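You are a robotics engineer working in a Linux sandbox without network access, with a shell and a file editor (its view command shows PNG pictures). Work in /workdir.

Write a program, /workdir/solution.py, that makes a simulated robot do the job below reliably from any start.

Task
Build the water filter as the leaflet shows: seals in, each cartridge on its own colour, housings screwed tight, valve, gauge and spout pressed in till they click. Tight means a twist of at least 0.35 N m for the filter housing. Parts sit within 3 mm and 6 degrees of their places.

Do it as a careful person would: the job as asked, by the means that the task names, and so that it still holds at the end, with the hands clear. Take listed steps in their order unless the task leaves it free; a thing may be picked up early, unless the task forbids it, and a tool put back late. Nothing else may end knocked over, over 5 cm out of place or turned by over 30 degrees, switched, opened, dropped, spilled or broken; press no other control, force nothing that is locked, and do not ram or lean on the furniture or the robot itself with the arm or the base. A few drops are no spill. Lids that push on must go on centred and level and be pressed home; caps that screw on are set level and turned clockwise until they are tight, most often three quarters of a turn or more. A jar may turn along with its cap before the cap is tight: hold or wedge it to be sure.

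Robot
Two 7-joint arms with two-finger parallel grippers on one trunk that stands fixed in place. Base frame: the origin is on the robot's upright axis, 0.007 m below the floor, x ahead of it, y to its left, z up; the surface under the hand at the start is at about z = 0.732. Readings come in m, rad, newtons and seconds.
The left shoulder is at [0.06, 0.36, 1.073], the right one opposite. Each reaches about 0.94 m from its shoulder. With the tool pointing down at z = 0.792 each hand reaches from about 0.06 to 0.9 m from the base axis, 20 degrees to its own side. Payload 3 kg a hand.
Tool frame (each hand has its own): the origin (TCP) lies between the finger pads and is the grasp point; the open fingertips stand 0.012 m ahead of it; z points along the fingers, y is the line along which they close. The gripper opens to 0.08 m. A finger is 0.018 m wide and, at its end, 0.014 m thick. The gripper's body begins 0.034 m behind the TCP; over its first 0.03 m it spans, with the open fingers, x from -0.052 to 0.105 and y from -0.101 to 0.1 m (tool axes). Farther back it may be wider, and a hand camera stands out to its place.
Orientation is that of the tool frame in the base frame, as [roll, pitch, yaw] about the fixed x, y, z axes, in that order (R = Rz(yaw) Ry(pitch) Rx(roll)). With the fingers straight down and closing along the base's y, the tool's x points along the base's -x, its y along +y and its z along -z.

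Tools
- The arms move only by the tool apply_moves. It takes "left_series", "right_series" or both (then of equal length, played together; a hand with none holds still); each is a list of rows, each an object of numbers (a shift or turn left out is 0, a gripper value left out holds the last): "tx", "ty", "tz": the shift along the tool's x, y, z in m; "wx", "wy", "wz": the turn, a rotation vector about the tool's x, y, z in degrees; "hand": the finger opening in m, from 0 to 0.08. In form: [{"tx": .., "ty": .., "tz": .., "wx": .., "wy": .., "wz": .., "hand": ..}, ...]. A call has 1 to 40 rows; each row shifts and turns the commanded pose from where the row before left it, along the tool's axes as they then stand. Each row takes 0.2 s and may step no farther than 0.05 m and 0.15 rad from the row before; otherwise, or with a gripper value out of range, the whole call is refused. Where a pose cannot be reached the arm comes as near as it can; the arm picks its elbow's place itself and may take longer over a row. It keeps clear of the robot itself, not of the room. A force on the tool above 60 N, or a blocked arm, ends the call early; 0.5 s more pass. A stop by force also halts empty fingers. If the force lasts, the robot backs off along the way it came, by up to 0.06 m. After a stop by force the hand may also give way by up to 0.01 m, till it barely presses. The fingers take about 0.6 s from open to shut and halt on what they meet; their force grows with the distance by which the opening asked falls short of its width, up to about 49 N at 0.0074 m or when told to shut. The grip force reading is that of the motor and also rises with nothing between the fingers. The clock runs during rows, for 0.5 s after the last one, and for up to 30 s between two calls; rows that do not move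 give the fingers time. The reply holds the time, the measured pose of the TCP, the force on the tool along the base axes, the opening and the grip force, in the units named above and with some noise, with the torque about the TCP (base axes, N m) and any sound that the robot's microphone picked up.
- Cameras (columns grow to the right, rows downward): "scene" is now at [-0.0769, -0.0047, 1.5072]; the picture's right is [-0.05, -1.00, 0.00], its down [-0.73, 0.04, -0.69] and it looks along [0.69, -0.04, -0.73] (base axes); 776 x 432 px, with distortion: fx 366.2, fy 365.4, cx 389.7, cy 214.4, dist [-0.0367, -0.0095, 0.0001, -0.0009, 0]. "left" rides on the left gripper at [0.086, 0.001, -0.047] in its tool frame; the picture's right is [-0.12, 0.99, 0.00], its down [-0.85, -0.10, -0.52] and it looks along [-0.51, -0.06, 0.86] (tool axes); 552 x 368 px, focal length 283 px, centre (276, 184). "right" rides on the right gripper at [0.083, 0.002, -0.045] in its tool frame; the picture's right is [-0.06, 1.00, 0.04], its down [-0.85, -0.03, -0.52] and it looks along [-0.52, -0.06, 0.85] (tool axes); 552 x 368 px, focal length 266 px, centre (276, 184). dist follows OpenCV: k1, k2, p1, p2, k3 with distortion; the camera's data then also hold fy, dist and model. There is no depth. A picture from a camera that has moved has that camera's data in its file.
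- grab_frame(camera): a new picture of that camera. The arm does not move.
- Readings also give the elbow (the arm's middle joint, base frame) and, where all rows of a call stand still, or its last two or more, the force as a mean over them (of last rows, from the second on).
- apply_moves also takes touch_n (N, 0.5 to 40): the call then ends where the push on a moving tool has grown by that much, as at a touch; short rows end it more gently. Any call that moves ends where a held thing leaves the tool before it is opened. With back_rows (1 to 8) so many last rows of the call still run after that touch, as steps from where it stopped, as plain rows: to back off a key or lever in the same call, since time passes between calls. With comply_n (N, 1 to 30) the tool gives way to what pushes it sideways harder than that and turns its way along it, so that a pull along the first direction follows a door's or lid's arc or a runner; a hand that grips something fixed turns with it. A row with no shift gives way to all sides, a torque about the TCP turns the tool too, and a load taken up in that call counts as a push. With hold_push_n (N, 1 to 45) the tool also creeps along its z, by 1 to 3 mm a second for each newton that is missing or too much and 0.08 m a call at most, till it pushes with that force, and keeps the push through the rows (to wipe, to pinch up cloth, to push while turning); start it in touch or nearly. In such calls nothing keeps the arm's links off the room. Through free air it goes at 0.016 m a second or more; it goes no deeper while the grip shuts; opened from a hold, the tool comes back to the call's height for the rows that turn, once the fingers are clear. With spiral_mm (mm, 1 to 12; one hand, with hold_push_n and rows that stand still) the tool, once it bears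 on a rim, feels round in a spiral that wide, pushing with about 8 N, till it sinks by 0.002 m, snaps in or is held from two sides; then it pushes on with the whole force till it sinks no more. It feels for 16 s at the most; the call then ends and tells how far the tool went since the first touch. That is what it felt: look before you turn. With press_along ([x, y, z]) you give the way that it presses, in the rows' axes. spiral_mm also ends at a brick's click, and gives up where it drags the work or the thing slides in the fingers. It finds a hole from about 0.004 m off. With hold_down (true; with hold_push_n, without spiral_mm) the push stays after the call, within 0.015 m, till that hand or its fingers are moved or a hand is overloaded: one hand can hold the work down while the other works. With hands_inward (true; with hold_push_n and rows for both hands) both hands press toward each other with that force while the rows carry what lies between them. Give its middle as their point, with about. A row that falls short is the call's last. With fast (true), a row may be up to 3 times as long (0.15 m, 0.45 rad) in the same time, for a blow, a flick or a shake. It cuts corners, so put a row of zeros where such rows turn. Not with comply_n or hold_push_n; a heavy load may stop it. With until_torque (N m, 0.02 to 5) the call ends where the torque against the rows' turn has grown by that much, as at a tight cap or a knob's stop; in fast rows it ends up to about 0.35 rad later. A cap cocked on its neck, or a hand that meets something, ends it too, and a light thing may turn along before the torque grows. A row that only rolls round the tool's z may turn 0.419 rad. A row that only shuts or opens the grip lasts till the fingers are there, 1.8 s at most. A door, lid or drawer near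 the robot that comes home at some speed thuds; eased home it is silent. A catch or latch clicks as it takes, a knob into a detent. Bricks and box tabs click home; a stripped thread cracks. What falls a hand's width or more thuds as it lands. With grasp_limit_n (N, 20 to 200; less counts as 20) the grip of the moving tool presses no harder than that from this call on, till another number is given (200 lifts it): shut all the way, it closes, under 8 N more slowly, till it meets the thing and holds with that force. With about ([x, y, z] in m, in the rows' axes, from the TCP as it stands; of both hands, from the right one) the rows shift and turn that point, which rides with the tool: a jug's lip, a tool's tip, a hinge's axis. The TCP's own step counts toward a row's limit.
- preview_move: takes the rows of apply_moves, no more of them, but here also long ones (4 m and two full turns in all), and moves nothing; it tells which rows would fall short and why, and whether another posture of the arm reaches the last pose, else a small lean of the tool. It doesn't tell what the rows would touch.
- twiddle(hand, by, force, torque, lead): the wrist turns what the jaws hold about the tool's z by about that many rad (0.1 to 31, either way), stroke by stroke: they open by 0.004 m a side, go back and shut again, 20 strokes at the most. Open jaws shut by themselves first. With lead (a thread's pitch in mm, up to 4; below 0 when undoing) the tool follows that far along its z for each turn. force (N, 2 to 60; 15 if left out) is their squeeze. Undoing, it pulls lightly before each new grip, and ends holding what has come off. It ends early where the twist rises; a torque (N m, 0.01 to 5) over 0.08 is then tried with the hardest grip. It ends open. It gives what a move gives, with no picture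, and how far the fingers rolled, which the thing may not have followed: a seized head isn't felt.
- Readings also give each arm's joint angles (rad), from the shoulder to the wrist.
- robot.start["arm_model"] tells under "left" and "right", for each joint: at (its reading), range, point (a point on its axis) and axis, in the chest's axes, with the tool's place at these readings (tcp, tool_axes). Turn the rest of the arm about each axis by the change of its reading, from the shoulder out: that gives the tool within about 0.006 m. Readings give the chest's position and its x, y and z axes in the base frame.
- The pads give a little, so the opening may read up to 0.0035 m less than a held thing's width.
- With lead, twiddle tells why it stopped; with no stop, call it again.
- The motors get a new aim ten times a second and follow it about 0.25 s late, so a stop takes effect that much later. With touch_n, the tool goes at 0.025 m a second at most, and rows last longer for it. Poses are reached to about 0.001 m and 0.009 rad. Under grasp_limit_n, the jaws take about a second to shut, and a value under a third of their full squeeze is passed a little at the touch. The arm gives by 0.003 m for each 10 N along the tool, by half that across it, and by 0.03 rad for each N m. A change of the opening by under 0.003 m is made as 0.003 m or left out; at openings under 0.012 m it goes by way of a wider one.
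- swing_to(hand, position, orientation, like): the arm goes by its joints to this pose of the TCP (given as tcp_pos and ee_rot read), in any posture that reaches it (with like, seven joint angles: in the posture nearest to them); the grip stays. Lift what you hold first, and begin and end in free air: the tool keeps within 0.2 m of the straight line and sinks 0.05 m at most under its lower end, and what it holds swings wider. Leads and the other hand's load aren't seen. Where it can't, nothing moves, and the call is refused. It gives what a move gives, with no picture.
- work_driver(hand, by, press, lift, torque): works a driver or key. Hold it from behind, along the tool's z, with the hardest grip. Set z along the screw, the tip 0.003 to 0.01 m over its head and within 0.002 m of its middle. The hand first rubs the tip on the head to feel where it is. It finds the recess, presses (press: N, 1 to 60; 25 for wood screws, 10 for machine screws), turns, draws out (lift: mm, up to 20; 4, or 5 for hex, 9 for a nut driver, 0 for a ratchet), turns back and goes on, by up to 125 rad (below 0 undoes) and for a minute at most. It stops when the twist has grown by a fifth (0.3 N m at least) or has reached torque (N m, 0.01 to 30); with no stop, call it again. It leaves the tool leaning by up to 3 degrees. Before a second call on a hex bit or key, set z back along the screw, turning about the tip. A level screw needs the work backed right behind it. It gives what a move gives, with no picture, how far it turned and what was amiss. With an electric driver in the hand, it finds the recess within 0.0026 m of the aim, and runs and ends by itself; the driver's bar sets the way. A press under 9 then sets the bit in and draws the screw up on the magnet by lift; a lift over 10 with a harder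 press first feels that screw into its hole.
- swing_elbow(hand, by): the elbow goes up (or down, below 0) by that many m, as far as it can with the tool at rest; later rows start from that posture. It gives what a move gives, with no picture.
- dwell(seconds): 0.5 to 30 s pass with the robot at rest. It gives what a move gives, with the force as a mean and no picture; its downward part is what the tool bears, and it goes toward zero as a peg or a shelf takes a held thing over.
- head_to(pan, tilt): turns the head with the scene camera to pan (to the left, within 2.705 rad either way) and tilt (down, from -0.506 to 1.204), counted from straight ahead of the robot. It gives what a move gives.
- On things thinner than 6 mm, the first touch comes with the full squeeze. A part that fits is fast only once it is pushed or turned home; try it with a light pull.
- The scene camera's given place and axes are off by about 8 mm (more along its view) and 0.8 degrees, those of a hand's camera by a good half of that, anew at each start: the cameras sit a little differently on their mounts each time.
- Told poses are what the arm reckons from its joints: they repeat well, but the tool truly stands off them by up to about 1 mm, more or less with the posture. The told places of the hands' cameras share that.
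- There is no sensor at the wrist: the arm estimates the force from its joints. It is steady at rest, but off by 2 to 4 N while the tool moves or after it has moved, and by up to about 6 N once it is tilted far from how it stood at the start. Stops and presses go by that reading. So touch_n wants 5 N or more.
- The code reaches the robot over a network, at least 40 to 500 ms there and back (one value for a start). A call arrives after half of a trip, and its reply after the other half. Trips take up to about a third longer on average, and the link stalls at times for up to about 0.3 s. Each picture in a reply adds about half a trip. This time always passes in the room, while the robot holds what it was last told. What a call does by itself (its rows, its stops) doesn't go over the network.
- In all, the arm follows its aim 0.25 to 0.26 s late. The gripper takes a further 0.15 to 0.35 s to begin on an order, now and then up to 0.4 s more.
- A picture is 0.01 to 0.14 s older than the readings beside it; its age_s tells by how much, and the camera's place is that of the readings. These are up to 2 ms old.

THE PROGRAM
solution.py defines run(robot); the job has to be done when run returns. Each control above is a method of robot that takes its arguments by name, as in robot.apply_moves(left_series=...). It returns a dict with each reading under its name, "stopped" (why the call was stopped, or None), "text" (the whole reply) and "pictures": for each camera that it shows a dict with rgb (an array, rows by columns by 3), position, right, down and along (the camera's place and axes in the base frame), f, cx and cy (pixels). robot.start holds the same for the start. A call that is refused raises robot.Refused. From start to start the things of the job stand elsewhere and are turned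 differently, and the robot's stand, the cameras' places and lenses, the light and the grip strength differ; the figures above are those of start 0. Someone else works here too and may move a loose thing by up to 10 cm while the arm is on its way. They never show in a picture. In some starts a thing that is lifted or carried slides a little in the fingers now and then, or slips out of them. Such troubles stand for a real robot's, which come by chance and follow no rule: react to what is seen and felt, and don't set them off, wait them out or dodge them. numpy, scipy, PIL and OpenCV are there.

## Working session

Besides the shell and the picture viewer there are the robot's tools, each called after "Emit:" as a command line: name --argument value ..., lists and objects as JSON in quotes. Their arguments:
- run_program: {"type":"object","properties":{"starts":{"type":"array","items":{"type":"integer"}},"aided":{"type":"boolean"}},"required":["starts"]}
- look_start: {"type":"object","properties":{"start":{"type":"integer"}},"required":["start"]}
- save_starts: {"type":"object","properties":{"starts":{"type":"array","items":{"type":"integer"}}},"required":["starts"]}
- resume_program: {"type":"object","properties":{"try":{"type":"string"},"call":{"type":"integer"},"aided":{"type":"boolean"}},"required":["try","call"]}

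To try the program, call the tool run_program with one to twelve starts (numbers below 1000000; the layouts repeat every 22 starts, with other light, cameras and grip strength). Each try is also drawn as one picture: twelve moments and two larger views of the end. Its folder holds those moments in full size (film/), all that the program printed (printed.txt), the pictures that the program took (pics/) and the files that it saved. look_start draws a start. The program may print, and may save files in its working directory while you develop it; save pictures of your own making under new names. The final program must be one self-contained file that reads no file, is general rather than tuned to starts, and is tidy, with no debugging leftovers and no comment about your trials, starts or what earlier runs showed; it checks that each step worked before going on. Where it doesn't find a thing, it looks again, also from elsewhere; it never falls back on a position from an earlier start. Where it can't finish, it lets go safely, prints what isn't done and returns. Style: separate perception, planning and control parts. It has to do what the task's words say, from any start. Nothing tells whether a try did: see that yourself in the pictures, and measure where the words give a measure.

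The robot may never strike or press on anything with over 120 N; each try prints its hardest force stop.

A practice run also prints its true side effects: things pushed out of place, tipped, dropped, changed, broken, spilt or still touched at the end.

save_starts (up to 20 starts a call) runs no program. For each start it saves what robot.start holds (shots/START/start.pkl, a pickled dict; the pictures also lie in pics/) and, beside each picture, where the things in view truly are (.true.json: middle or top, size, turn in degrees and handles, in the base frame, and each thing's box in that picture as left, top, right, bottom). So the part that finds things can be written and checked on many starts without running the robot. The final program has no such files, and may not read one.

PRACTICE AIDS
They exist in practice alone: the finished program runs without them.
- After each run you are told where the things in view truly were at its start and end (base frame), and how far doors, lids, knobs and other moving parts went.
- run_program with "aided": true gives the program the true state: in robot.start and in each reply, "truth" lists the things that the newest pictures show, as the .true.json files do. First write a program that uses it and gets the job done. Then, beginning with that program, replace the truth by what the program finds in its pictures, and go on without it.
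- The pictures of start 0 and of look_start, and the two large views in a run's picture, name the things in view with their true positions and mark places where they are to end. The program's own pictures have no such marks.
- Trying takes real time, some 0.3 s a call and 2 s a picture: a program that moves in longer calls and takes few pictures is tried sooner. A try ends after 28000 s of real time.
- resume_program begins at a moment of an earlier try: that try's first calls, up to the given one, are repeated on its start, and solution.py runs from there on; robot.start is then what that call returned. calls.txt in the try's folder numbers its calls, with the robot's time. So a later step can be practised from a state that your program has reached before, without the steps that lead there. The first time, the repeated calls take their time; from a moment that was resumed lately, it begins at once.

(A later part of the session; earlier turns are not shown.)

```bash
cd /workdir && cat src/c_things.py src/f_world.py
```

```text
# ======================================================================================
# Models: the things
# ======================================================================================

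DOWN = np.diag([-1.0, 1.0, -1.0, 1.0])

# Red, green and blue as multiples of the table's.
PALETTE = {"table": (1, 1, 1), "white": (2.1, 2.05, 2.1), "black": (0.35, 0.35, 0.35), "blue": (0.55, 0.85, 1.55),
           "red": (1.4, 0.6, 0.6), "orange": (1.7, 1.0, 0.5), "wood": (1.5, 1.15, 0.88), "brass": (1.35, 1.05, 0.55),
           "paper": (1.8, 1.75, 1.75), "clear": (1, 1, 1), "metal": (0.65, 0.65, 0.65)}
COLOURS, TONES = list(PALETTE), np.array(list(PALETTE.values()))


def post(z0, z1, radius, colour, x=0, y=0, bore=0, rims=(-1, 1)):
    """An upright cylinder, given in millimetres."""
    return Cylinder(mm(x, y, z0), mm(x, y, z1), radius * MM, colour, bore * MM, rims)


def lying(tilt, height, roll=0.0):
    """The pose of a thing that lies with its axis tipped towards +x and its origin at the given height."""
    return pose(height * EZ) @ turned(EY, tilt) @ turned(EZ, roll)


@dataclass(eq=False)
class Grasp:
    """The tool's pose on a thing. To take a flat thing it aims lower by the sink, so that the fingertips touch down."""
    frame: np.ndarray
    width: float
    opening: float
    cost: float = 0.0
    sink: float = 0.0

    @property
    def tilt(self):
        return angle_between(self.frame[:3, 2], -EZ)

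    @property
    def release(self):
        """The opening at which the fingers just let go."""
        return min(self.width + 8 * MM, 2.05 * self.width, MAX_OPENING)


def grasps_at(point, width, turns, tilts, short=0.0, cost=0.0, play=9, lean=0):
    """Grasps whose fingers close level round a point; in millimetres and degrees.

    At no turn they close along y. A tilt takes the hand away from the thing's z axis, and it stays short of that axis.
    A lean turns all of this about x.
    """
    centre = pose(mm(*point)) @ turned(EX, lean * DEG)
    return [Grasp(centre @ turned(EZ, turn * DEG) @ pose(np.sign(tilt) * short * MM * EX) @ turned(EY, tilt * DEG) @ DOWN,
                  width * MM, min((width + 2 * play) * MM, MAX_OPENING), cost + 0.3 * abs(tilt * DEG))
            for turn, tilt in itertools.product(turns, tilts)]


def both_ways(*values):
    return sorted({sign * value for value in values for sign in (-1, 1)})


def wall_grasps():
    """Pinches on a seal's wall, with the lowest corner of the fingers level with its underside."""
    result = []
    for side, tilt in itertools.product((-1, 1), np.array(both_ways(0, 12, 24, 36)) * DEG):
        corner = 7 * np.tanh(tilt / (15 * DEG))
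        height = 0.8 + (9 - abs(corner)) * abs(np.sin(tilt))
        frame = pose(mm(0, side * 25.5, height)) @ turned(EY, tilt) @ DOWN @ pose(mm(corner, 0, -12))
        result.append(Grasp(frame, 6 * MM, 16 * MM, 8 * tilt ** 2, 1.8 * MM))
    return result


def valve_grasps(turns, tilts, **options):
    """Grasps between the end of the valve's outlet and the far side of its body."""
    result = []
    for turn in turns:
        across = heading((turn % 180 + 90) * DEG)
        outlet, body = np.array([-24, 5.5 * np.sign(across[1].round(6)), 0]), -9 * across
        result += grasps_at((outlet + body) / 2 + 36 * EZ, (outlet - body) @ across, (turn,), tilts, play=7, **options)
    return result


@dataclass(eq=False)
class Kind:
    """What a thing looks like, how it may rest on the table and how it may be held. Its origin is at its foot."""
    name: str
    solids: list
    rests: list
    holds: list = field(default_factory=list)
    round: bool = False
    usual: int = 2
    wobble: float = 0.01
    bulk: list = field(default_factory=list)
    gleams: list = field(default_factory=list)

    def __post_init__(self):
        self.rests = [shifted(rest, -apply(rest, self.middle) * (1, 1, 0)) for rest in self.rests]

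    @cached_property
    def balls(self):
        return np.vstack([solid.balls() for solid in self.solids])

    @cached_property
    def middle(self):
        return (self.balls[:, :3].min(0) + self.balls[:, :3].max(0)) / 2

    @cached_property
    def corners(self):
        points, radii = self.balls[:, :3], self.balls[:, 3:]
        return np.array(list(itertools.product(*zip((points - radii).min(0), (points + radii).max(0)))))

    @cached_property
    def reach(self):
        return (norm(self.balls[:, :3] - self.middle) + 1.5 * self.balls[:, 3]).max()

    @cached_property
    def mark(self):
        """The solid whose colour tells most."""
        return min(self.solids, key=lambda solid: solid.colour == "white")

    @cached_property
    def grain(self):
        """How finely it has to be searched for."""
        return max(2.5 * MM, self.reach / 28)

    def distance(self, points):
        return np.min([solid.distance(points) for solid in self.solids + self.bulk], axis=0)

    def lowest(self, frame):
        """The height of its lowest point."""
        return min(solid.lowest(frame) for solid in self.solids)

    def room(self, balls):
        return (self.distance(balls[..., :3]) - balls[..., 3]).min(-1)

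    @cached_property
    def grasps(self):
        """The holds at which nothing but the pads touches the thing."""
        return [grasp for grasp in self.holds
                if self.room(carried(grasp.frame, finger_balls(grasp.width + 3 * MM))) > -1.2 * MM
                and self.room(carried(grasp.frame, np.vstack([PALM_BALLS, CAMERA_BALLS]))) > 3 * MM]

    def spins(self, frame, count=72):
        """All poses that mean the same for this kind."""
        return frame @ turned(EZ, circle(count if self.round else 1))


SOCKETS = {"black": mm(0, 22, 0), "white": mm(-86, 22, 0), "orange": mm(86, 22, 0)}
PORTS = {"valve": mm(-115, -44, 0), "gauge": mm(-43, -44, 0), "spout": mm(115, -44, 0)}
COLLAR_TOP, REST_TOP, HOUSING_HEIGHT = mm(42, 14, 128)


def base_solids():
    solids = [RoundedBox(mm(-134.5, -63.5, 4), mm(134.5, 63.5, 28), 4 * MM, "white")]
    for colour, (x, y, _) in SOCKETS.items():
        solids += [post(28, 42, 36, "white", x / MM, y / MM, bore=31.3, rims=(1,)), post(28, 47.5, 6.2, colour, x / MM, y / MM)]
    return solids + [post(28, 44, 10.8, colour, x / MM, y / MM) for colour, (x, y, _) in zip(("blue", "black", "metal"), PORTS.values())]


def spout_solids(colour, share=1.0, y=0.0):
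    bend = [mm(30 - 30 * np.cos(angle), y, 121.5 + 30 * np.sin(angle)) for angle in np.linspace(0, np.pi, 9)]
    line = [mm(0, y, 48), *bend, mm(60, y, 113)]
    return ([post(0, 18, 4.75 * share, colour, y=y), post(18, 48, 9 * share, colour, y=1.5 * y)]
            + [Cylinder(a, b, 4.5 * MM * share, colour, rims=()) for a, b in zip(line, line[1:])])


def bend_grasps():
    """Grasps from the side all round the spout's bend, for when it lies flat."""
    return [replace(grasp, frame=pose(mm(30, 0, 121.5)) @ turned(EY, angle * DEG) @ grasp.frame) for angle in range(0, 181, 30)
            for grasp in grasps_at((-30, 0, 0), 9, (90, 270), both_ways(70, 90, 110), short=9, cost=1 + angle / 60)]


ALL_ROUND = range(0, 360, 30)
ANY_TILT = both_ways(0, 10, 20, 30, 42, 54, 66, 78, 90)
SOME_TILT = both_ways(20, 30, 42, 54, 66)
STEEP_TILT = both_ways(42, 54, 66, 78, 90, 105, 120)
FROM_BELOW = both_ways(105, 120, 135, 148)

BASE = Kind("base", base_solids(), [np.eye(4)],
            [grasp for x in (0, -86, 86) for grasp in
             grasps_at((x, 22, 44), 72, range(0, 360, 15), both_ways(0, 12, 24, 36), cost=abs(x) / 100)]
            + [grasp for port in PORTS.values() for grasp in
               grasps_at(port / MM + 45 * EZ, 21.6, range(0, 360, 20), both_ways(0, 18, 36), cost=2.5)])
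SEAL = Kind("seal", [post(0, 4, 28.5, "red", bore=22.5)], [pose(REST_TOP * EZ), np.eye(4)], wall_grasps(), round=True)
CARTRIDGES = {colour: Kind(f"{colour} cartridge", [post(0, 100, 19.5, colour, bore=7)], [np.eye(4), lying(np.pi / 2, 19.5 * MM)],
                           grasps_at((0, 0, 86), 39, (0,), ANY_TILT, play=12)
                           + grasps_at((0, 0, 92), 39, (0,), STEEP_TILT, short=9, cost=0.8)
                           + grasps_at((0, 0, 60), 39, (0,), STEEP_TILT, cost=0.3, play=12), round=True, usual=1)
              for colour in SOCKETS}
HOUSING = Kind("housing", [post(108, 126.5, 28.3, "blue"), post(126.5, 128, 26.5, "blue", rims=()),
                           post(12, 15, 28.7, "blue", bore=27.5), post(0, 108, 28.5, "clear", rims=(-1,))],
               [lying(np.pi / 2, 28.7 * MM), np.eye(4), lying(np.pi, HOUSING_HEIGHT)],
               grasps_at((0, 0, 119), 58, (0,), ANY_TILT, short=2, play=11)
               + [grasp for height in (95, 70) for grasp in
                  grasps_at((0, 0, height), 57.4, (0,), STEEP_TILT, short=6, cost=0.2, play=11)]
               + grasps_at((0, 0, 30), 57.4, (0,), FROM_BELOW, short=6, cost=1.5, play=11), round=True)
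VALVE = Kind("valve", [post(0, 18, 4.75, "white"), post(18, 45, 9, "white"), Box(mm(-16, -3.5, 46), mm(7, 3.5, 53), "blue"),
                       Cylinder(mm(-24, 0, 35), mm(-7, 0, 35), 5.5 * MM, "white", rims=(-1,))],
             [lying(np.pi / 2, 9 * MM, side * np.pi / 2) for side in (-1, 1)] + [lying(np.pi / 2, 9 * MM)],
             grasps_at((0, 0, 36), 18, (0, 180), ANY_TILT) + grasps_at((0, 0, 36), 18, (0, 180), STEEP_TILT, short=6.5, cost=0.2)
             + valve_grasps((90, 270), ANY_TILT, cost=0.2) + valve_grasps((90, 270), STEEP_TILT, short=6.5, cost=0.3)
             + grasps_at((0, 0, 36), 18, both_ways(17, 163), SOME_TILT, cost=0.6)
             + valve_grasps(both_ways(60, 75, 105, 120), SOME_TILT, cost=0.9) + valve_grasps(both_ways(48, 132), SOME_TILT, cost=3)
             + valve_grasps((90, 270), both_ways(135, 148), short=6.5, cost=0.8)
             + grasps_at((0, 0, 6), 9.5, (0, 90, 180, 270), both_ways(78, 90) + FROM_BELOW, short=6.5, cost=0.8, play=7))
GAUGE = Kind("gauge", [post(25, 43, 17, "black"), post(43, 43.5, 15.3, "white", rims=(1,)), post(0, 18, 4.75, "brass"),
                       post(18, 25, 7.6, "brass")],
             [lying(66 * DEG, 4.3 * MM), lying(np.pi / 2, 17 * MM), lying(np.pi, 43.5 * MM)],
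             grasps_at((0, 0, 36), 34, (0,), ANY_TILT + both_ways(105, 120))
             + grasps_at((0, 0, 35), 34, (0,), STEEP_TILT, short=6, cost=0.4, play=6)
             + grasps_at((0, 0, 26), 34, (0,), both_ways(122, 135, 147), short=4, cost=1, play=7)
             + grasps_at((0, -22, 34), 18.5, (0, 180), both_ways(0, 15, 30), short=6, cost=1, play=7, lean=90), round=True)
DIAL_MARKS = mm(0, 0, 43.5) + MM * np.vstack([np.arange(2, 11)[:, None] * heading(210 * DEG),
                                              11.8 * heading(np.arange(-30, 211, 30) * DEG)])
SPOUT = Kind("spout", spout_solids("metal"),
             [lying(tilt * DEG, height * MM, side * roll * DEG) for tilt, height, roll in
              ((92.5, 11, 88.5), (101.5, 37, 87), (80, 5, 90), (92.5, 33, 88.5), (92.5, 11, 113), (104, 37, 113)) for side in (-1, 1)],
             [grasp for turn, cost in ((0, 0), (180, 1.5)) for grasp in
              grasps_at((0, 0, 127), 9, (turn,), both_ways(0, 15, 30, 45), cost=cost)]
             + grasps_at((0, 0, 112), 9, ALL_ROUND, STEEP_TILT, cost=0.4)
             + grasps_at((0, 0, 36), 18, ALL_ROUND, STEEP_TILT, short=7, cost=0.4) + bend_grasps(),
             gleams=[spout_solids("white", 0.48, y) for y in both_ways(2.7)])
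BLOCK = Kind("block", [Box(mm(-22, -100, 4), mm(22, 100, 22), "wood"), Box(mm(-30, -100, 0), mm(30, 100, 4), "wood")], [np.eye(4)])
SPOUT_IN_BLOCK = turned(EZ, circle(2)) @ pose(mm(-1, 70, 6.5)) @ turned(EY, 3 * DEG)
REST = Kind("rest", [Box(mm(-125, -12.5, 0), mm(125, 12.5, 14), "wood")], [np.eye(4)])
BOARD = pose(mm(0, -96, 1)) @ turned(EX, -29.5 * DEG)
LEAFLET = Kind("leaflet", [Box(mm(-210, 0, 0), mm(210, 2, 303), "paper", BOARD),
                           Box(mm(-210, -94, 0), mm(210, 96, 2), "paper")], [np.eye(4)],
               bulk=[Box(mm(-140, -30, 0), mm(140, 0, 240), "paper", pose(mm(0, 96, 0)) @ turned(EX, 10 * DEG)),
                     Box(mm(-210, -94, 0), mm(210, 96, 12), "paper")])
UNSEEN = Kind("space not yet seen", [Box((0.22, -0.9, 0), (1.4, 0.9, 0.29), "clear")], [np.eye(4)])


@dataclass(eq=False)
class Thing:
    kind: Kind
    pose: np.ndarray

    @property
    def middle(self):
        return apply(self.pose, self.kind.middle)

    @property
    def looks(self):
        """The solids that show. Of chrome that lies flat, only the gleam along its top does."""
        up = self.pose[2, 1]
        return self.kind.gleams[int(up > 0)] if self.kind.gleams and abs(up) > 0.8 else self.kind.solids

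    def overlaps(self, thing):
        if thing.kind is self.kind and norm(thing.middle - self.middle) < 0.65 * self.kind.reach:
            return True
        balls = carried(inverse(thing.pose) @ self.pose, self.kind.balls)
        return np.mean(thing.kind.distance(balls[:, :3]) < np.maximum(balls[:, 3] - 8 * MM, 0.5 * MM)) > 0.12


@dataclass(eq=False)
class Seat:
    """Where a part belongs on the base.

    The heights are those of its foot: at the end, at rest by itself, surely inside, at the entry, and clear of everything.
    """
    name: str
    kind: Kind
    spot: np.ndarray
    home: float
    loose: float
    inside: float
    mouth: float
    clear: float

    def frame(self, base, height):
        return base.pose @ pose(self.spot + height * EZ)

    def distance(self, base, thing):
        """How far a thing's middle is from this seat's axis."""
        return norm((thing.middle - place(self.frame(base, 0)))[:2])

    def holds(self, base, part, leeway=1.0):
        """Tells whether a part stands upright in this seat, at whatever depth."""
        miss = inverse(self.frame(base, 0)) @ part.pose
        return norm(miss[:2, 3]) < 3.2 * MM * leeway and angle_between(miss[:3, 2], EZ) < 6 * DEG * leeway


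FITTINGS = (VALVE, GAUGE, SPOUT)
SEATS = [*(Seat(f"seal at the {colour} spigot", SEAL, spot, *mm(28, 41.5, 100, 43, 100)) for colour, spot in SOCKETS.items()),
         *(Seat(f"{colour} cartridge", CARTRIDGES[colour], spot, *mm(28, 28, 39, 50, 135)) for colour, spot in SOCKETS.items()),
         *(Seat(f"housing at the {colour} spigot", HOUSING, spot, *mm(32, 38, 38.5, 41, 150)) for colour, spot in SOCKETS.items()),
         *(Seat(kind.name, kind, PORTS[kind.name], *mm(28, 30, 36, 44, clear)) for kind, clear in zip(FITTINGS, (100, 100, 165)))]
HANDLE, SPOUT_PORT = (next(seat for seat in SEATS if seat.kind is kind) for kind in (HOUSING, SPOUT))


class World:
    """What is known of the table and the things on it."""

    def __init__(self, table):
        self.table, self.things, self.clutter, self.extent = table, [], None, None
        self.mounted = {}

    def all_of(self, *kinds):
        return [thing for thing in self.things if thing.kind in kinds]

    def loose(self, kind):
        return [thing for thing in self.all_of(kind) if thing not in self.mounted]

    def forget(self, thing):
        self.things = [known for known in self.things if known is not thing]

    @property
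    def base(self):
        return self.all_of(BASE)[0]

    def set_table(self, height):
        """Corrects the table's height, and with it that of all things."""
        for thing in self.things:
            thing.pose = raised(thing.pose, height - self.table)
        self.table = height

    def mount(self, thing):
        """From now on the thing goes wherever the base goes."""
        self.mounted[thing] = inverse(self.base.pose) @ thing.pose

    def move_base(self, frame):
        self.base.pose = frame
        self.follow_base()

    def follow_base(self):
        for thing, frame in self.mounted.items():
            thing.pose = self.base.pose @ frame

    def mark_extent(self):
        """Notes the area between the things as a part of the table that is surely there."""
        self.extent = Delaunay(np.vstack([apply(thing.pose, thing.kind.corners)[:, :2] for thing in self.things]))

    def on_table(self, points):
        """Tells for each point whether it lies well within the known part of the table."""
        return (self.extent.find_simplex((points[..., None, :] + 0.04 * heading(circle(8)))[..., :2]) >= 0).all(-1)

    def ground_distance(self, points, table=True):
        """Distance from the low things that have no model, and from the table."""
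        height = points[..., 2] - self.table
        distance = height if table else np.full(height.shape, np.inf)
        return distance if self.clutter is None else np.minimum(distance, self.clutter.distance(points, height))

    def visible(self, points, eyes, balls, slack):
        """Tells for each point whether nothing known hides it from its eye; slack is the depth to which it may lie in a body."""
        depth, _ = cast(self.things, eyes, points - eyes)
        return (depth > 1 - slack / norm(points - eyes)) & ~hidden_by_balls(eyes, points, balls)


def cast(things, eyes, rays, through=None):
    """For each ray the parameter at which it meets the first solid, and the number of that solid's colour.

    The rays pass through the clear parts of one thing only.
    """
    eyes, along = np.broadcast_to(eyes, rays.shape), unit(rays)
    depth, colour = np.full(len(rays), np.inf), np.zeros(len(rays), int)
    for thing in things:
        offset = thing.middle - eyes
        near = np.nonzero((offset * offset).sum(1) - (offset * along).sum(1) ** 2 < thing.kind.reach ** 2)[0]
        local = inverse(thing.pose)
        origin, ray = apply(local, eyes[near]), rays[near] @ local[:3, :3].T
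        for solid in thing.looks if len(near) else ():
            if solid.colour != "clear" or thing is not through:
                hit = solid.first_hit(origin, ray)
                first = hit < depth[near]
                depth[near[first]], colour[near[first]] = hit[first], COLOURS.index(solid.colour)
    return depth, colour
```

```bash
cd /workdir && cat src/n_moves.py
```

```text
DETOUR, TOO_HARD = 3.0, 6.5
FINGERTIPS = Grasp(pose(12.1 * MM * EZ) @ DOWN, 15 * MM, 22 * MM)
SHUT_TIPS = [Grasp(turned(EZ, turn) @ pose(9 * MM * abs(np.sin(tilt)) * EZ) @ turned(EY, tilt) @ FINGERTIPS.frame, 0.0, 0.0, abs(tilt))
             for turn in circle(4) for tilt in np.array(both_ways(0, 20, 40, 60)) * DEG]


@dataclass
class Hold:
    """A way to take or leave a thing: the tool's poses and postures when drawn back, at the thing, and after the move."""
    hand: str
    grasp: Grasp
    tools: np.ndarray
    joints: np.ndarray
    cost: float

    @property
    def frame(self):
        return self.tools[1] @ inverse(self.grasp.frame)


class Station:
    """What it costs to take or leave a thing, by hand, by pose of the thing and by grasp."""

    def __init__(self, planner, thing, frames, grasps, rise=LIFT, extra=0.0, leaving=False, touched=(), back=0.0):
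        tools = frames[:, None] @ np.array([grasp.frame for grasp in grasps])
        paths = np.stack([backed(tools, APPROACH), backed(tools, APPROACH / 2), tools,
                          raised(backed(tools, back / 2), rise / 2), raised(backed(tools, back), rise)], 2).reshape(-1, 5, 4, 4)
        costs = (np.broadcast_to(extra, (2, *tools.shape[:2])) + [grasp.cost for grasp in grasps]).reshape(2, -1)
        costs[:, paths[:, 2, 2, 2] > 0.3] = np.inf
        openings = np.tile([grasp.release if leaving else grasp.opening for grasp in grasps], len(frames))
        live = np.isfinite(costs).any(0)
        costs[:, live] += planner.hand_cost(paths[live], openings[live], (thing,), touched, thing.kind.lowest(frames[0]))
        joints, costs = zip(*(planner.stops(hand, paths[:, ::2], cost) for hand, cost in zip(HANDS, costs)))
        self.grasps, self.paths = grasps, paths[:, ::2].reshape(*tools.shape[:2], 3, 4, 4)
        self.joints, self.costs = np.reshape(joints, (2, *tools.shape[:2], 3, 7)), np.reshape(costs, (2, *tools.shape[:2]))

    def best(self, extra=0.0):
        """The cheapest hold, given further costs by hand, pose and grasp; None if there is none."""
        total = self.costs + extra
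        hand, frame, grasp = index = np.unravel_index(total.argmin(), total.shape)
        if np.isfinite(total[index]):
            return Hold(HANDS[hand], self.grasps[grasp], self.paths[frame, grasp], self.joints[index], total[index])
        return None

    @property
    def least(self):
        return self.costs.min(1, keepdims=True)


def only(hand):
    return np.where(np.array(HANDS) == hand, 0, np.inf)[:, None, None]


class Tactician:
    """Chooses hands, grasps and places for moving things."""

    def __init__(self, planner):
        self.planner, self.world = planner, planner.world

    def standing_cost(self, thing, frames, least, ample, skip=()):
        """How tight it is for the thing itself at each pose."""
        rooms = [self.planner.rooms(carried(batch, thing.kind.balls), (thing, *skip), table=False).min(-1)
                 for batch in batches(frames, 200)]
        return crowding(np.concatenate(rooms), least, ample)

    def taking(self, thing):
        """Taking a thing where it is: straight up or, if there is no room for that, back along the way that the hand came."""
        under = REST if thing.middle[2] < self.world.table + REST_TOP + 6 * MM else BASE
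        station = partial(Station, self.planner, thing, thing.kind.spins(thing.pose), thing.kind.grasps,
                          touched=self.world.all_of(REST, under) if thing.kind is SEAL else ())
        upward = station()
        return upward if upward.costs.min() < np.inf or thing.kind is SPOUT else station(rise=3 * MM, back=APPROACH)

    def seating(self, thing, seat, grasps, turns=24):
        """Setting a part loosely into its seat. A fitting may go in at any turn, since it can be turned there."""
        base = self.world.base
        spins = wrap(circle(turns))
        frames = seat.frame(base, seat.loose) @ turned(EZ, spins)
        extra = np.zeros(len(spins))
        if not thing.kind.round:
            extra = (spins != 0) * 2.0 + 0.5 * np.abs(spins) + self.standing_cost(thing, frames, 4 * MM, 10 * MM, (base,))
        return Station(self.planner, thing, frames, grasps, seat.clear - seat.loose, extra[:, None], leaving=True,
                       touched=(base,) if thing.kind is SEAL else ())

    def spots(self, thing, count=400, rests=()):
        """Poses on free parts of the table, in the given ways of resting or the usual ones, with their costs."""
        kind, random = thing.kind, np.random.default_rng(0)
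        rests = np.array([rest for rest in rests or kind.rests[:2] if kind.lowest(rest) < 2 * MM])
        x, y, yaw = random.uniform((0.4, -0.5, -np.pi), (0.8, 0.5, np.pi), (6 * count, 3)).T
        frames = flat_pose(x, y, self.world.table, yaw) @ rests[random.integers(len(rests), size=len(x))]
        costs = self.standing_cost(thing, frames, 0.02, FAR) + np.where(self.world.on_table(place(frames)), 0, np.inf)
        best = np.argsort(costs, kind="stable")[:count]
        return frames[best], costs[best]

    def probe(self):
        """A way to set the fingertips on a free part of the table, near the base."""
        patch = Thing(SEAL, np.eye(4))
        frames, costs = self.spots(patch)
        costs = costs + 5 * norm(place(frames) - place(self.world.base.pose))
        return Station(self.planner, patch, frames, [FINGERTIPS], extra=costs[:, None]).best()

    def detour(self, thing, grasps, before, after):
        """The best way to set a thing down so as to take it anew; None if there is none.

        Before and after are costs by hand and grasp: of the given grasps so far, and of the kind's grasps from then on.
        """
        spots, costs = self.spots(thing)
        frames = thing.kind.spins(spots[:, None], 4)
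        spins = frames.shape[1]
        leaving = Station(self.planner, thing, np.vstack(frames), grasps, extra=costs.repeat(spins)[:, None] + before, leaving=True)
        chosen = np.argsort(leaving.costs.min((0, 2)).reshape(-1, spins).min(1))[:100]
        again = Station(self.planner, thing, np.vstack(frames[chosen]), thing.kind.grasps, extra=after + DETOUR)
        onward = np.full(len(spots), np.inf)
        onward[chosen] = again.costs.min((0, 2)).reshape(-1, spins).min(1)
        return leaving.best(onward.repeat(spins)[:, None])

    def unloading(self, thing, hand, grasp):
        """A way to set a thing down so that it rests or, failing that, has least far to topple; None if there is none."""
        kind, leans = thing.kind, np.vstack([angle * DEG * heading(circle(8)) for angle in (0, 15, 30, 45)])
        hanging = pose(axes=rotation(leans)) @ DOWN @ pose(axes=grasp.frame[:3, :3].T)
        frames, costs = self.spots(thing, 1500, [raised(frame, -kind.lowest(frame)) for frame in hanging])
        rests = np.vstack([kind.spins(rest) for rest in kind.rests[:2]])
        costs = costs + 6 * angle_between(frames[:, None, 2, :3], rests[:, 2, :3]).min(1)
        return (self.detour(thing, [grasp], only(hand), 0.0)
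                or Station(self.planner, thing, frames, [grasp], extra=costs[:, None] + only(hand), leaving=True).best())

    def pick(self, thing, seat, reluctance):
        """The hold in which to take a part that is bound for a seat, and the one to set it down in if that is better by far enough."""
        grasps = thing.kind.grasps
        taking, seating = self.taking(thing), self.seating(thing, seat, grasps)
        direct = (taking.least + seating.least).min() - reluctance
        if taking.costs.min() + seating.costs.min() + 2 * DETOUR < direct:
            easiest = np.argsort(taking.costs.min((0, 1)))[:6]
            leaving = self.detour(thing, [grasps[index] for index in easiest], taking.least[..., easiest], seating.least)
            if leaving and leaving.cost < direct:
                return taking.best(only(leaving.hand) + [0 if grasp is leaving.grasp else np.inf for grasp in grasps]), leaving
        if direct < np.inf or taking.costs.min() + seating.costs.min() == np.inf:
            return taking.best(seating.least), None
        hold = taking.best()
        leaving = self.unloading(thing, hold.hand, hold.grasp)
        return leaving and hold, leaving

    def along(self, thing, ways, grasps, extra=0.0, moving=()):
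        """The best hold that takes a thing along one of the ways (ways by poses), with others moving along."""
        tools = (ways[:, None] @ np.array([grasp.frame for grasp in grasps])[:, None]).reshape(-1, *ways.shape[1:])
        paths = np.concatenate([backed(tools[:, :1], APPROACH), tools, backed(tools[:, -1:], APPROACH)], 1)
        openings = np.tile([grasp.release for grasp in grasps], len(ways))
        costs = (np.broadcast_to(extra, len(ways))[:, None] + [grasp.cost for grasp in grasps]).ravel()
        costs += np.maximum(self.planner.hand_cost(paths[:, :2], openings, (thing,)),
                            self.planner.hand_cost(paths[:, 2:], openings, (thing, *moving)))
        joints, costs = map(np.array, zip(*(self.planner.stops(hand, paths, costs, haste=0.3) for hand in HANDS)))
        hand, best = np.unravel_index(costs.argmin(), costs.shape)
        return Hold(HANDS[hand], grasps[best % len(grasps)], paths[best], joints[hand, best], costs[hand, best])

    def stroke(self, thing, turn, grasps):
        """A hold that turns an upright thing about its axis by as much of the given angle as can be; and that angle."""
        starts, found = thing.kind.spins(thing.pose, 24), []
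        for share in (1, 0.75, 0.55, 0.4, 0.28, 0.18):
            loss = 2.5 * np.log(1 / share) + (share < 1)
            if all(hold.cost > loss + 0.5 for hold, _ in found):
                angles = np.linspace(0, share * turn, int(abs(share * turn) / 0.4) + 2)
                found.append((self.along(thing, starts[:, None] @ turned(EZ, angles), grasps, loss), angles[-1]))
        hold, angle = min(found, key=lambda option: option[0].cost)
        if hold.cost == np.inf:
            raise Failure(f"no hand can turn the {thing.kind.name}")
        return hold, angle

    def shove(self, thing):
        """A way for the shut fingertips to push a thing out into the open; None if there is none."""
        random, count, balls = self.planner.random, 3000, carried(thing.pose, thing.kind.balls)
        yaws, lengths = random.uniform((-np.pi, 0.02), (np.pi, 0.15), (count, 2)).T
        aims, shares = random.choice(balls, count), np.linspace(0, 1, 9)
        x, y, z = (aims[:, :3] + aims[:, 3:] * random.uniform((-1, -1, -0.8), (1, 1, 0.6), (count, 3))).T
        lines = flat_pose(x, y, np.maximum(z, self.world.table + 2 * MM), yaws)
        ahead, aside, _, radii = np.moveaxis(carried(inverse(lines), balls), -1, 0)
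        rear = np.where(np.abs(aside) < radii + 14 * MM, ahead - radii, 0).min(1)
        ways = lines[:, None] @ pose((rear[:, None] - 20 * MM + (lengths[:, None] + 8 * MM) * shares)[..., None] * EX)
        moved = shifted(thing.pose, (lengths[:, None] * shares)[..., None] * heading(yaws)[:, None])
        pressed = min(self.planner.rooms(balls, (thing,), table=False).min(), 0) - 2 * MM
        costs = self.standing_cost(thing, moved, pressed, 5 * MM).mean(1) + 2 * self.standing_cost(thing, moved[:, -1], 8 * MM, 40 * MM)
        costs += 12 * lengths + 4 * np.abs(aside.mean(1)) / thing.kind.reach + 60 * (z - self.world.table)
        costs += 5 * ~self.world.on_table(place(moved[:, -1]))
        tips = self.planner.rooms(carried(ways, mm((0, 0, 9, 9))), (thing,), table=False).min((1, 2))
        best = np.argsort(costs + crowding(tips, 2.2 * MM, 7 * MM))[:60]
        hold = self.along(None, ways[best], SHUT_TIPS, costs[best], (thing,))
        return hold if hold.cost < np.inf else None

    def overreach(self, frames, seats):
        """For each pose of the base, a rough cost of how far a wrist has to go from a shoulder to work at the seats."""
        shoulders = np.array([limb.arm.shoulder for limb in self.planner.limbs.values()])
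        needs = [norm(apply(frames, seat.spot + wrists)[..., None, :] - shoulders).min((-1, -2)) - easy
                 for seat in seats for wrists, easy in WRISTS[seat.kind]]
        return 250 * np.max(needs, axis=0, initial=0)

    def handy(self, kind):
        """The grasps in which a kind can be taken with ease, where it is or from elsewhere on the table."""
        part = Thing(kind, np.eye(4))
        frames = np.vstack(kind.spins(self.spots(part, 80)[0][:, None], 4))
        stations = [Station(self.planner, part, frames, kind.grasps), *map(self.taking, self.world.loose(kind))]
        return [grasp for grasp, *costs in zip(kind.grasps, *(station.costs.min((0, 1)) for station in stations)) if min(costs) < 4]

    def hardship(self, frames, seats):
        """For each pose of the base, what the hardest of the work at the seats would cost."""
        if seats[0].kind not in FITTINGS:
            return self.overreach(frames, seats)
        world, before, costs = self.world, self.world.base.pose, np.zeros(len(frames))
        for seat in seats:
            part, handy = Thing(seat.kind, np.eye(4)), self.handy(seat.kind) or seat.kind.grasps
            for index in np.nonzero(costs < np.inf)[0]:
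                world.move_base(frames[index])
                pressing = self.seating(part, seat, part.kind.grasps, 24 if part.kind.round else 1)
                costs[index] = max(costs[index], pressing.costs.min() + self.seating(part, seat, handy).costs.min())
            world.move_base(before)
        return costs

    def drag(self, handle, seats):
        """A hold on the handle that moves the base to where the work at the seats is easier; None if there is no need or way.

        By a housing the base can be lifted over low things, but only turned clockwise, since the other way undoes the thread.
        """
        base, random, count = self.world.base, self.planner.random, 4000
        now = self.hardship(base.pose[None], seats)[0]
        if now < TOO_HARD:
            return None
        shifts, yaws = random.laplace(0, 0.07, (count, 3)) * (1, 1, 0), wrap(random.laplace(0, 0.6, count))
        lifts, steps = np.zeros(count), 6
        if handle is not base:
            yaws, lifts, steps = -5.2 * random.uniform(0, 1, count) ** 2, random.choice(mm(0, 0, 0, 28, 52), count), 12
        shares, aloft = np.pad(np.linspace(0, 1, steps + 1), 1, "edge"), np.pad(np.ones(steps + 1), 1)
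        ways = shifted(base.pose @ turned(EZ, yaws[:, None] * shares), shifts[:, None] * shares[:, None])
        ways[..., 2, 3] += lifts[:, None] * aloft
        costs = np.where(self.world.on_table(place(ways[:, -1])), 5 * norm(shifts) + 0.7 * np.abs(yaws) + 80 * lifts, np.inf)
        costs += self.standing_cost(base, ways[:, 3:], 6 * MM, 30 * MM, self.world.mounted).mean(1)
        costs += (handle is not base) * self.overreach(ways[:, -1], [HANDLE])
        order, totals = np.argsort(costs + self.overreach(ways[:, -1], seats) / 2 + random.uniform(0, 3, count)), np.full(count, np.inf)
        for likely in batches(order[:80], 20):
            hardships = self.hardship(ways[likely, -1], seats)
            totals[likely] = costs[likely] + np.where(hardships < now - 2, hardships, np.inf)
            best = np.argsort(totals)[:5]
            paths = handle.kind.spins((ways[best] @ inverse(base.pose) @ handle.pose)[:, :, None], 24).swapaxes(1, 2)
            hold = self.along(handle, np.vstack(paths), [grasp for grasp in handle.kind.grasps if grasp.tilt < 40 * DEG],
                              totals[best].repeat(paths.shape[1]), (base, *self.world.mounted))
            if hold.cost < TOO_HARD + 1:
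                break
        return hold if hold.cost < np.inf else None


def wrist_points(tilt=0.0, *sides):
    """Where the wrist is, from a spot of the base, when the hand works there tilted towards each of the sides; in degrees."""
    return 0.05 * EZ + 0.207 * (np.cos(tilt * DEG) * EZ + np.sin(tilt * DEG) * heading(np.array(sides or [0]) * DEG))


WRISTS = {HOUSING: [(wrist_points(), 0.77)], VALVE: [(wrist_points(60, 180, 225, 270), 0.72), (wrist_points(25, 250), 0.73)],
          GAUGE: [(wrist_points(30, 270), 0.73)], SPOUT: [(wrist_points(), 0.78)]}
```

```bash
cd /workdir && cat src/v_skills.py
```

```text
PRESS_GRASP = replace(FINGERTIPS, frame=raised(FINGERTIPS.frame, 4 * MM))
CAP_GRASPS = [grasp for grasp in HOUSING.grasps if grasp.tilt < DEG]
STROKE, FREE_TURN = 4.3, 11.0
SNUG, TIGHT = 0.45, 0.7
HOVER = 3 * MM
TAPS = MM * np.vstack([1.7 * heading(circle(6)), 3.2 * heading(circle(10))])
TRIALS = 8


class Handler:
    """Takes, moves and leaves things."""

    def __init__(self, robot):
        self.rig, self.world = Rig(robot), World(NOMINAL_TABLE)
        self.planner = Planner(self.world, self.rig.limbs)
        self.tactician, self.mover = Tactician(self.planner), Mover(self.rig, self.planner)
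        self.scout = Scout(self.rig, self.tactician, self.mover)

    def come_to(self, thing, hold, opening):
        """Brings the open hand before a thing and looks at it; gives the hold's poses for where it truly is."""
        self.rig.grip(hold.hand, opening)
        self.mover.go(hold.hand, hold.joints[0], hold.tools[0], hold.joints)
        expected = thing.pose
        self.scout.refresh(thing, [self.scout.view(hold.hand)])
        return thing.pose @ inverse(expected) @ hold.tools

    def close_on(self, thing, hold, tool):
        rig, hand = self.rig, hold.hand
        rig.limbs[hand].grasp = hold.grasp
        if rig.line(hand, *(backed(tool, distance) for distance in mm(40, 6, 4, 2, 0)), touch_n=FEEL):
            rig.feel(hand, tool, step=2 * MM)
        if gap(rig.limbs[hand].tool, tool)[0] > 4 * MM:
            raise Failure(f"the fingers met something on their way to the {thing.kind.name}")
        if not -4 * MM < rig.grip(hand, 0) - hold.grasp.width < 3 * MM:
            raise Failure(f"the {thing.kind.name} is not properly between the fingers")

    def let_go(self, hand):
        limb = self.rig.limbs[hand]
        opening = max(limb.grasp.release, limb.opening + 6 * MM)
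        limb.load = limb.grasp = None
        if limb.opening > EMPTY:
            self.rig.grip(hand, opening)
        self.rig.line(hand, backed(limb.tool, APPROACH))

    def take(self, thing, hold):
        tools = self.come_to(thing, hold, hold.grasp.opening)
        self.close_on(thing, hold, raised(tools[1], -hold.grasp.sink))
        self.rig.limbs[hold.hand].load = thing
        if self.rig.line(hold.hand, tools[2], step=0.015):
            raise Failure(f"the {thing.kind.name} did not come along")

    def set_down(self, hold):
        self.mover.go(hold.hand, hold.joints[2], hold.tools[2], hold.joints)
        self.rig.feel(hold.hand, raised(hold.tools[1], 8 * MM), BUMP)
        self.rig.feel(hold.hand, raised(hold.tools[1], -1 * MM), step=2 * MM)
        self.let_go(hold.hand)

    def free_hands(self):
        """Lets go of what is gripped where it stands, and sets down what is carried."""
        for hand, limb in self.rig.limbs.items():
            if limb.load:
                height = limb.load.kind.lowest(limb.load.pose) - self.world.table
                self.rig.line(hand, raised(limb.tool, np.clip(0.15 - height, 0, 0.11)), step=0.02)
                hold = self.tactician.unloading(limb.load, hand, limb.grasp)
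                if hold:
                    self.set_down(hold)
                else:
                    self.rig.feel(hand, raised(limb.tool, -height - 0.11), step=2 * MM)
            if limb.grasp:
                self.let_go(hand)

    def shove(self, thing):
        """Pushes a thing that the fingers cannot get round into the open, if there is a way."""
        rig, hold = self.rig, self.tactician.shove(thing)
        if hold:
            rig.grip(hold.hand, 0)
            self.mover.go(hold.hand, hold.joints[0], hold.tools[0], hold.joints)
            if not rig.feel(hold.hand, hold.tools[1]):
                rig.feel(hold.hand, hold.tools[-2])
            rig.line(hold.hand, backed(rig.limbs[hold.hand].tool, APPROACH))

    def draw_base(self, handle, hold):
        """Moves the base by a handle, with its weight taken off the table."""
        base, limb = self.world.base, self.rig.limbs[hold.hand]
        tools = self.come_to(base, hold, hold.grasp.release)
        self.close_on(handle, hold, tools[1])
        start = limb.tool
        self.rig.line(hold.hand, *raised(tools[1:-1], (4 if handle is base else 9) * MM), tools[-2], step=8 * MM)
        end = limb.tool @ inverse(start) @ base.pose
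        self.world.move_base(flat_pose(*place(end)[:2], self.world.table, bearing(end[:3, 0])))
        self.let_go(hold.hand)
        self.scout.refind_base(self.scout.circle_base())


class Builder(Handler):
    """Puts the filter together."""

    def __init__(self, robot):
        super().__init__(robot)
        self.parts, self.done, self.screwed, self.clicked = {}, [], set(), set()
        self.latest, self.loosened = None, False

    def choose(self, seat, reluctance):
        """A loose part for a seat, the hold to take it in, and the hold to set it down in if it has to be taken anew.

        Where the tall spout keeps the hands from another fitting, it is stood loosely in its port ahead of time.
        """
        loose = self.world.loose(seat.kind)
        if seat.kind is HOUSING:
            loose.sort(key=lambda thing: -self.tactician.taking(thing).costs.min())
        loose.sort(key=lambda thing: seat.distance(self.world.base, thing) > 0.06)
        for thing in loose:
            self.latest = thing
            if seat.kind in FITTINGS and not self.scout.relocate(thing):
                raise Failure(f"the {seat.name} is not where it was")
            hold, detour = self.tactician.pick(thing, seat, reluctance)
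            if hold:
                return thing, hold, detour
        if loose and seat.kind in (VALVE, GAUGE) and SPOUT_PORT not in self.parts:
            self.set_in(self.fetch(SPOUT_PORT), SPOUT_PORT)
            return self.choose(seat, reluctance)
        if loose:
            self.shove(self.latest)
        raise Failure(f"no {seat.kind.name} can be {'taken as it lies' if loose else 'seen'}")

    def fetch(self, seat):
        """Gets a part into a hand that can set it into the seat, and gives that hand."""
        for detours in range(4):
            thing, hold, detour = self.choose(seat, DETOUR * detours)
            self.take(thing, hold)
            if not detour:
                return hold.hand
            self.set_down(detour)
        raise Failure(f"the {seat.kind.name} cannot be got into a useful hold")

    def bring_over(self, hand, seat):
        """Carries a part over its seat; gives its turn about the seat's axis, and the watcher if the other hand can watch."""
        limb = self.rig.limbs[hand]
        for _ in range(3):
            hold = self.tactician.seating(limb.load, seat, [limb.grasp]).best(only(hand))
            if not hold:
                break
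            spin = inverse(seat.frame(self.world.base, seat.loose)) @ hold.frame
            self.mover.go(hand, hold.joints[2], hold.tools[2], hold.joints)
            watcher = self.scout.watch(hold, seat)
            self.scout.measure_load(hand, watcher)
            shift, turn = gap(hold.grasp.frame, limb.grasp.frame)
            if shift < 5 * MM and turn < 8 * DEG:
                return spin, watcher
        raise Failure(f"the {seat.kind.name} has slid too far in the fingers")

    def line_up(self, hand, seat, spin, watcher):
        """Brings a part's foot straight over the mouth of its seat. A seal, being limp, may hang as it does."""
        limb, base, start = self.rig.limbs[hand], self.world.base, self.world.base.pose
        for _ in range(4):
            spin = pose(axes=(inverse(base.pose) @ limb.load.pose)[:3, :3]) if seat.kind is SEAL else spin
            heights = (max(self.height(limb.load), seat.mouth + 5 * MM), seat.mouth + 5 * MM)
            aims = [self.rig.aim_for(hand, seat.frame(base, height) @ spin @ limb.grasp.frame) for height in heights]
            if self.rig.line(hand, *aims, touch_n=BUMP) and self.rig.feel(hand, aims[1], BUMP):
                raise Failure(f"the {seat.kind.name} met something on its way down")
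            self.scout.measure_load(hand, watcher)
            if gap(start, base.pose)[0] > 10 * MM:
                raise Failure(f"the base moves away under the {seat.kind.name}")
            miss = inverse(seat.frame(base, heights[1]) @ spin) @ limb.load.pose
            if norm(miss[:2, 3]) < 1 * MM and (seat.kind is SEAL or angle_between(miss[:3, 2], EZ) < 2 * DEG):
                break

    def height(self, part):
        return part.pose[2, 3] - self.world.base.pose[2, 3]

    def finger_room(self, hand):
        """How far a hand may sink before its fingers come close to the collars."""
        limb = self.rig.limbs[hand]
        balls = carried(limb.tool, finger_balls(limb.opening))
        return (balls[:, 2] - balls[:, 3]).min() - self.world.table - COLLAR_TOP - 2 * MM

    def lower_into(self, hand, seat, gently):
        """Lowers a part into its seat, feeling for the hole if need be: in a spiral, or gently by taps that cannot press it home."""
        rig, part, above = self.rig, self.rig.limbs[hand].load, self.rig.aims[hand]
        drop = max(seat.loose + (HOVER if seat.kind in FITTINGS else -8 * MM) - self.height(part), -self.finger_room(hand))
        rig.feel(hand, raised(above, drop), step=1.5 * MM)
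        for aim in shifted(above, TAPS) if gently else ():
            if self.height(part) > seat.inside:
                rig.line(hand, raised(rig.aims[hand], aim[2, 3] - rig.aims[hand][2, 3]), aim)
                rig.feel(hand, raised(aim, drop), step=1.5 * MM)
        if self.height(part) > seat.inside and not gently:
            rig.feel_for_hole(hand, 3 * MM)

    def set_in(self, hand, seat):
        """Sets the part that a hand holds loosely into its seat. A fitting must not click while it faces the wrong way."""
        rig, part = self.rig, self.rig.limbs[hand].load
        spin, watcher = self.bring_over(hand, seat)
        astray = seat.kind in FITTINGS and (seat.kind.round or spin[0, 0] < 0.999)
        along_pads = unit(np.cross(EZ, (spin @ rig.limbs[hand].grasp.frame)[:3, 1]))
        for index, offset in enumerate(mm(0, 0, 2.5, -2.5, 5, -5)):
            self.line_up(hand, seat, shifted(spin, offset * along_pads), watcher)
            above = rig.aims[hand]
            self.lower_into(hand, seat, gently=astray and index == 0)
            if self.height(part) < seat.inside and norm(place(rig.limbs[hand].tool - above)[:2]) < 4.5 * MM:
                self.parts[seat] = part
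                rig.limbs[hand].load = None
                self.world.mount(part)
                return self.let_go(hand)
            rig.line(hand, above)
            self.scout.measure_load(hand, watcher)
        raise Failure(f"the {seat.name} does not go in")

    def put_home(self, part, seat, height):
        part.pose = seat.frame(self.world.base, height) @ turned(EZ, -self.twist(part))
        self.world.mount(part)

    def twist(self, part):
        """The turn that would bring a part in line with the base."""
        return angle_about(EZ, part.pose[:3, 0], self.world.base.pose[:3, 0])

    def check_seated(self, part, seat):
        self.put_home(part, seat, seat.home)
        self.scout.inspect(part, seat)
        if self.height(part) - seat.home > 3.5 * MM:
            raise Failure(f"the {seat.name} sits too high")
        self.put_home(part, seat, seat.home)

    def centre_seal(self, hand, above):
        """Closes the fingers to a seal's width just over its collar, which pushes it off the rim."""
        self.rig.line(hand, above)
        self.rig.grip(hand, 76 * MM)
        self.rig.line(hand, raised(above, -1 * MM - self.finger_room(hand)), step=3 * MM)
        self.rig.grip(hand, 58 * MM)
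        self.rig.grip(hand, 64 * MM)
        self.rig.line(hand, above)
        self.rig.grip(hand, PRESS_GRASP.opening)

    def press_seal(self, seal, seat):
        """Pushes a seal down with both fingertips, crosswise by turns, till they have met the floor twice running."""
        top, floored = seat.mouth + 3 * MM, 0
        self.put_home(seal, seat, top)
        hold, _ = self.tactician.stroke(seal, np.pi / 2, [PRESS_GRASP])
        tools = self.come_to(self.world.base, hold, PRESS_GRASP.opening)[1:-1]
        limb = self.rig.limbs[hold.hand]
        for way, force in zip([tools[:1]] + [tools, tools[::-1]] * 3, (25, 25, 32, 36, 36, 36, 36)):
            self.rig.line(hold.hand, *way)
            bottom = raised(way[-1], seat.home - top)
            self.rig.press(hold.hand, bottom, force)
            short = limb.tool[2, 3] - bottom[2, 3]
            floored = floored + 1 if short < 2 * MM else 0
            if floored == 2:
                break
            if short > 8 * MM:
                self.centre_seal(hold.hand, way[-1])
        self.rig.line(hold.hand, way[-1], backed(way[-1], APPROACH))
        if floored < 2:
            raise Failure("the seal does not go down")

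    def tighten(self, hand, seat, room, eyes):
        """Turns a gripped housing on slowly, bearing down on it so that the base stays put.

        It is tight once the twist has stopped it twice running, or once the base turns along even so.
        Tells whether that came about within the room that the wrist has.
        """
        snug = False
        while room > 0.1:
            self.rig.bear_down(hand, 18)
            angle, step, torque = (0.2, 0.025, TIGHT) if snug else (0.6, 0.05, SNUG)
            rolled, stopped = self.rig.roll(hand, min(room, angle), step, until_torque=torque)
            if self.scout.base_turn(eyes, seat, rolled) > 4 * DEG or stopped and snug:
                return True
            room, snug = room - max(rolled, step), stopped
        return False

    def screw(self, housing, seat):
        """Turns a housing down its thread, stroke by stroke, till it is tight."""
        rig, lean = self.rig, housing.pose[:3, 2] * (1, 1, 0)
        self.put_home(housing, seat, np.clip(self.height(housing), seat.home, seat.loose))
        hold, stroke = self.tactician.stroke(housing, -STROKE, CAP_GRASPS)
        hand, stroke = hold.hand, -stroke
        start = self.come_to(self.world.base, hold, hold.grasp.release)[1]
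        eyes = [hand, other(hand)] if self.scout.watch(hold, seat) else [hand]
        if norm(lean) > 4.5 * DEG:
            self.close_on(housing, hold, shifted(start, HOUSING_HEIGHT * lean))
            rig.line(hand, raised(start, 5 * MM), start, step=3 * MM)
        else:
            self.close_on(housing, hold, start)
        free = FREE_TURN * (seat not in self.screwed)
        self.screwed.add(seat)
        for _ in range(int(2 * FREE_TURN / stroke) + 2):
            if free > 0.1:
                rig.bear_down(hand, 6)
                rolled, stopped = rig.roll(hand, free / np.ceil(free / stroke), until_torque=TIGHT)
                free = 0.0 if stopped else free - rolled
            elif self.tighten(hand, seat, stroke, eyes):
                return self.let_go(hand)
            rig.grip(hand, hold.grasp.release)
            level = max(rig.limbs[hand].tool[2, 3], (seat.frame(self.world.base, seat.home) @ hold.grasp.frame)[2, 3])
            rolled = (angle_about(-EZ, start[:3, 0], rig.aims[hand][:3, 0]) + 1) % (2 * np.pi) - 1
            rig.line(hand, raised(start, level - start[2, 3]) @ turned(EZ, rolled))
            rig.roll(hand, -rolled)
            rig.grip(hand, 0)
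        raise Failure("the housing does not come tight")

    def press_fitting(self, part, seat):
        """Turns a fitting in its port, stroke by stroke and a little lifted, till it faces as in the leaflet, and presses it home."""
        self.put_home(part, seat, seat.loose)
        for _ in range(12):
            self.scout.inspect(part, seat)
            self.put_home(part, seat, seat.loose)
            twist = self.twist(part)
            hold, angle = self.tactician.stroke(part, twist, part.kind.grasps)
            tools = self.come_to(self.world.base, hold, hold.grasp.release)
            self.close_on(part, hold, tools[1])
            self.rig.line(hold.hand, *raised(tools[1:-1], HOVER + 1 * MM), raised(tools[-2], HOVER / 2), step=1.5 * MM)
            part.pose = part.pose @ turned(EZ, angle)
            self.world.mount(part)
            if abs(twist) < 8 * DEG and angle == twist:
                self.rig.press_till_click(hold.hand)
                if not self.rig.clicks:
                    raise Failure(f"the {seat.name} did not click")
                self.clicked.add(seat)
                return self.let_go(hold.hand)
            self.let_go(hold.hand)
        raise Failure(f"the {seat.name} cannot be turned the right way")

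    def make_reachable(self, seat):
        """Moves the base where the work is hard to reach: by a collar or a port at first, later by the middle housing."""
        kinds = FITTINGS if seat.kind in FITTINGS else (HOUSING,)
        seats = [ahead for ahead in SEATS if ahead.kind in kinds and ahead not in self.done]
        handle = self.parts[HANDLE] if HANDLE in self.done else self.world.base
        hold = self.tactician.drag(handle, seats)
        if hold:
            self.loosened = HANDLE in self.done
            self.draw_base(handle, hold)
        if self.loosened and self.tactician.overreach(self.world.base.pose[None], [HANDLE])[0] < 3:
            self.screw(self.parts[HANDLE], HANDLE)
            self.loosened = False

    def fill(self, seat):
        self.make_reachable(seat)
        if seat not in self.parts:
            self.set_in(self.fetch(seat), seat)
        part = self.parts[seat]
        if seat.kind is SEAL:
            self.press_seal(part, seat)
        elif seat.kind is HOUSING:
            self.screw(part, seat)
        elif seat.kind in FITTINGS and seat not in self.clicked:
            self.press_fitting(part, seat)
        self.check_seated(part, seat)

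    def recover(self, seat):
        self.free_hands()
        self.world.mounted.pop(self.parts.pop(seat, None), None)
        part = self.scout.review((self.latest or self.world.base).middle, seat)
        if part:
            self.parts[seat] = part
            self.world.mount(part)

    def attempt(self, seat):
        self.rig.clicks, self.planner.mishaps = 0, []
        for trial in range(TRIALS):
            try:
                if trial:
                    self.recover(seat)
                return self.fill(seat)
            except Failure as failure:
                print(f"{seat.name}: {failure}")
                self.planner.mishaps += [limb.tool for limb in self.rig.limbs.values() if limb.grasp]
        raise Failure(f"the {seat.name} could not be fitted")

    def build(self):
        self.scout.take_stock()
        for seat in SEATS:
            self.attempt(seat)
            self.done.append(seat)

    def withdraw(self):
        self.free_hands()
        for hand in HANDS * 2:
            self.mover.park(hand)


def run(robot):
    builder = Builder(robot)
    for step in (builder.build, builder.withdraw):
        try:
            step()
        except Failure as failure:
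            print(f"Stopped: {failure}.")
    undone = [seat.name for seat in SEATS if seat not in builder.done]
    print(f"Not done: {', '.join(undone)}." if undone else "The water filter is built.")
```

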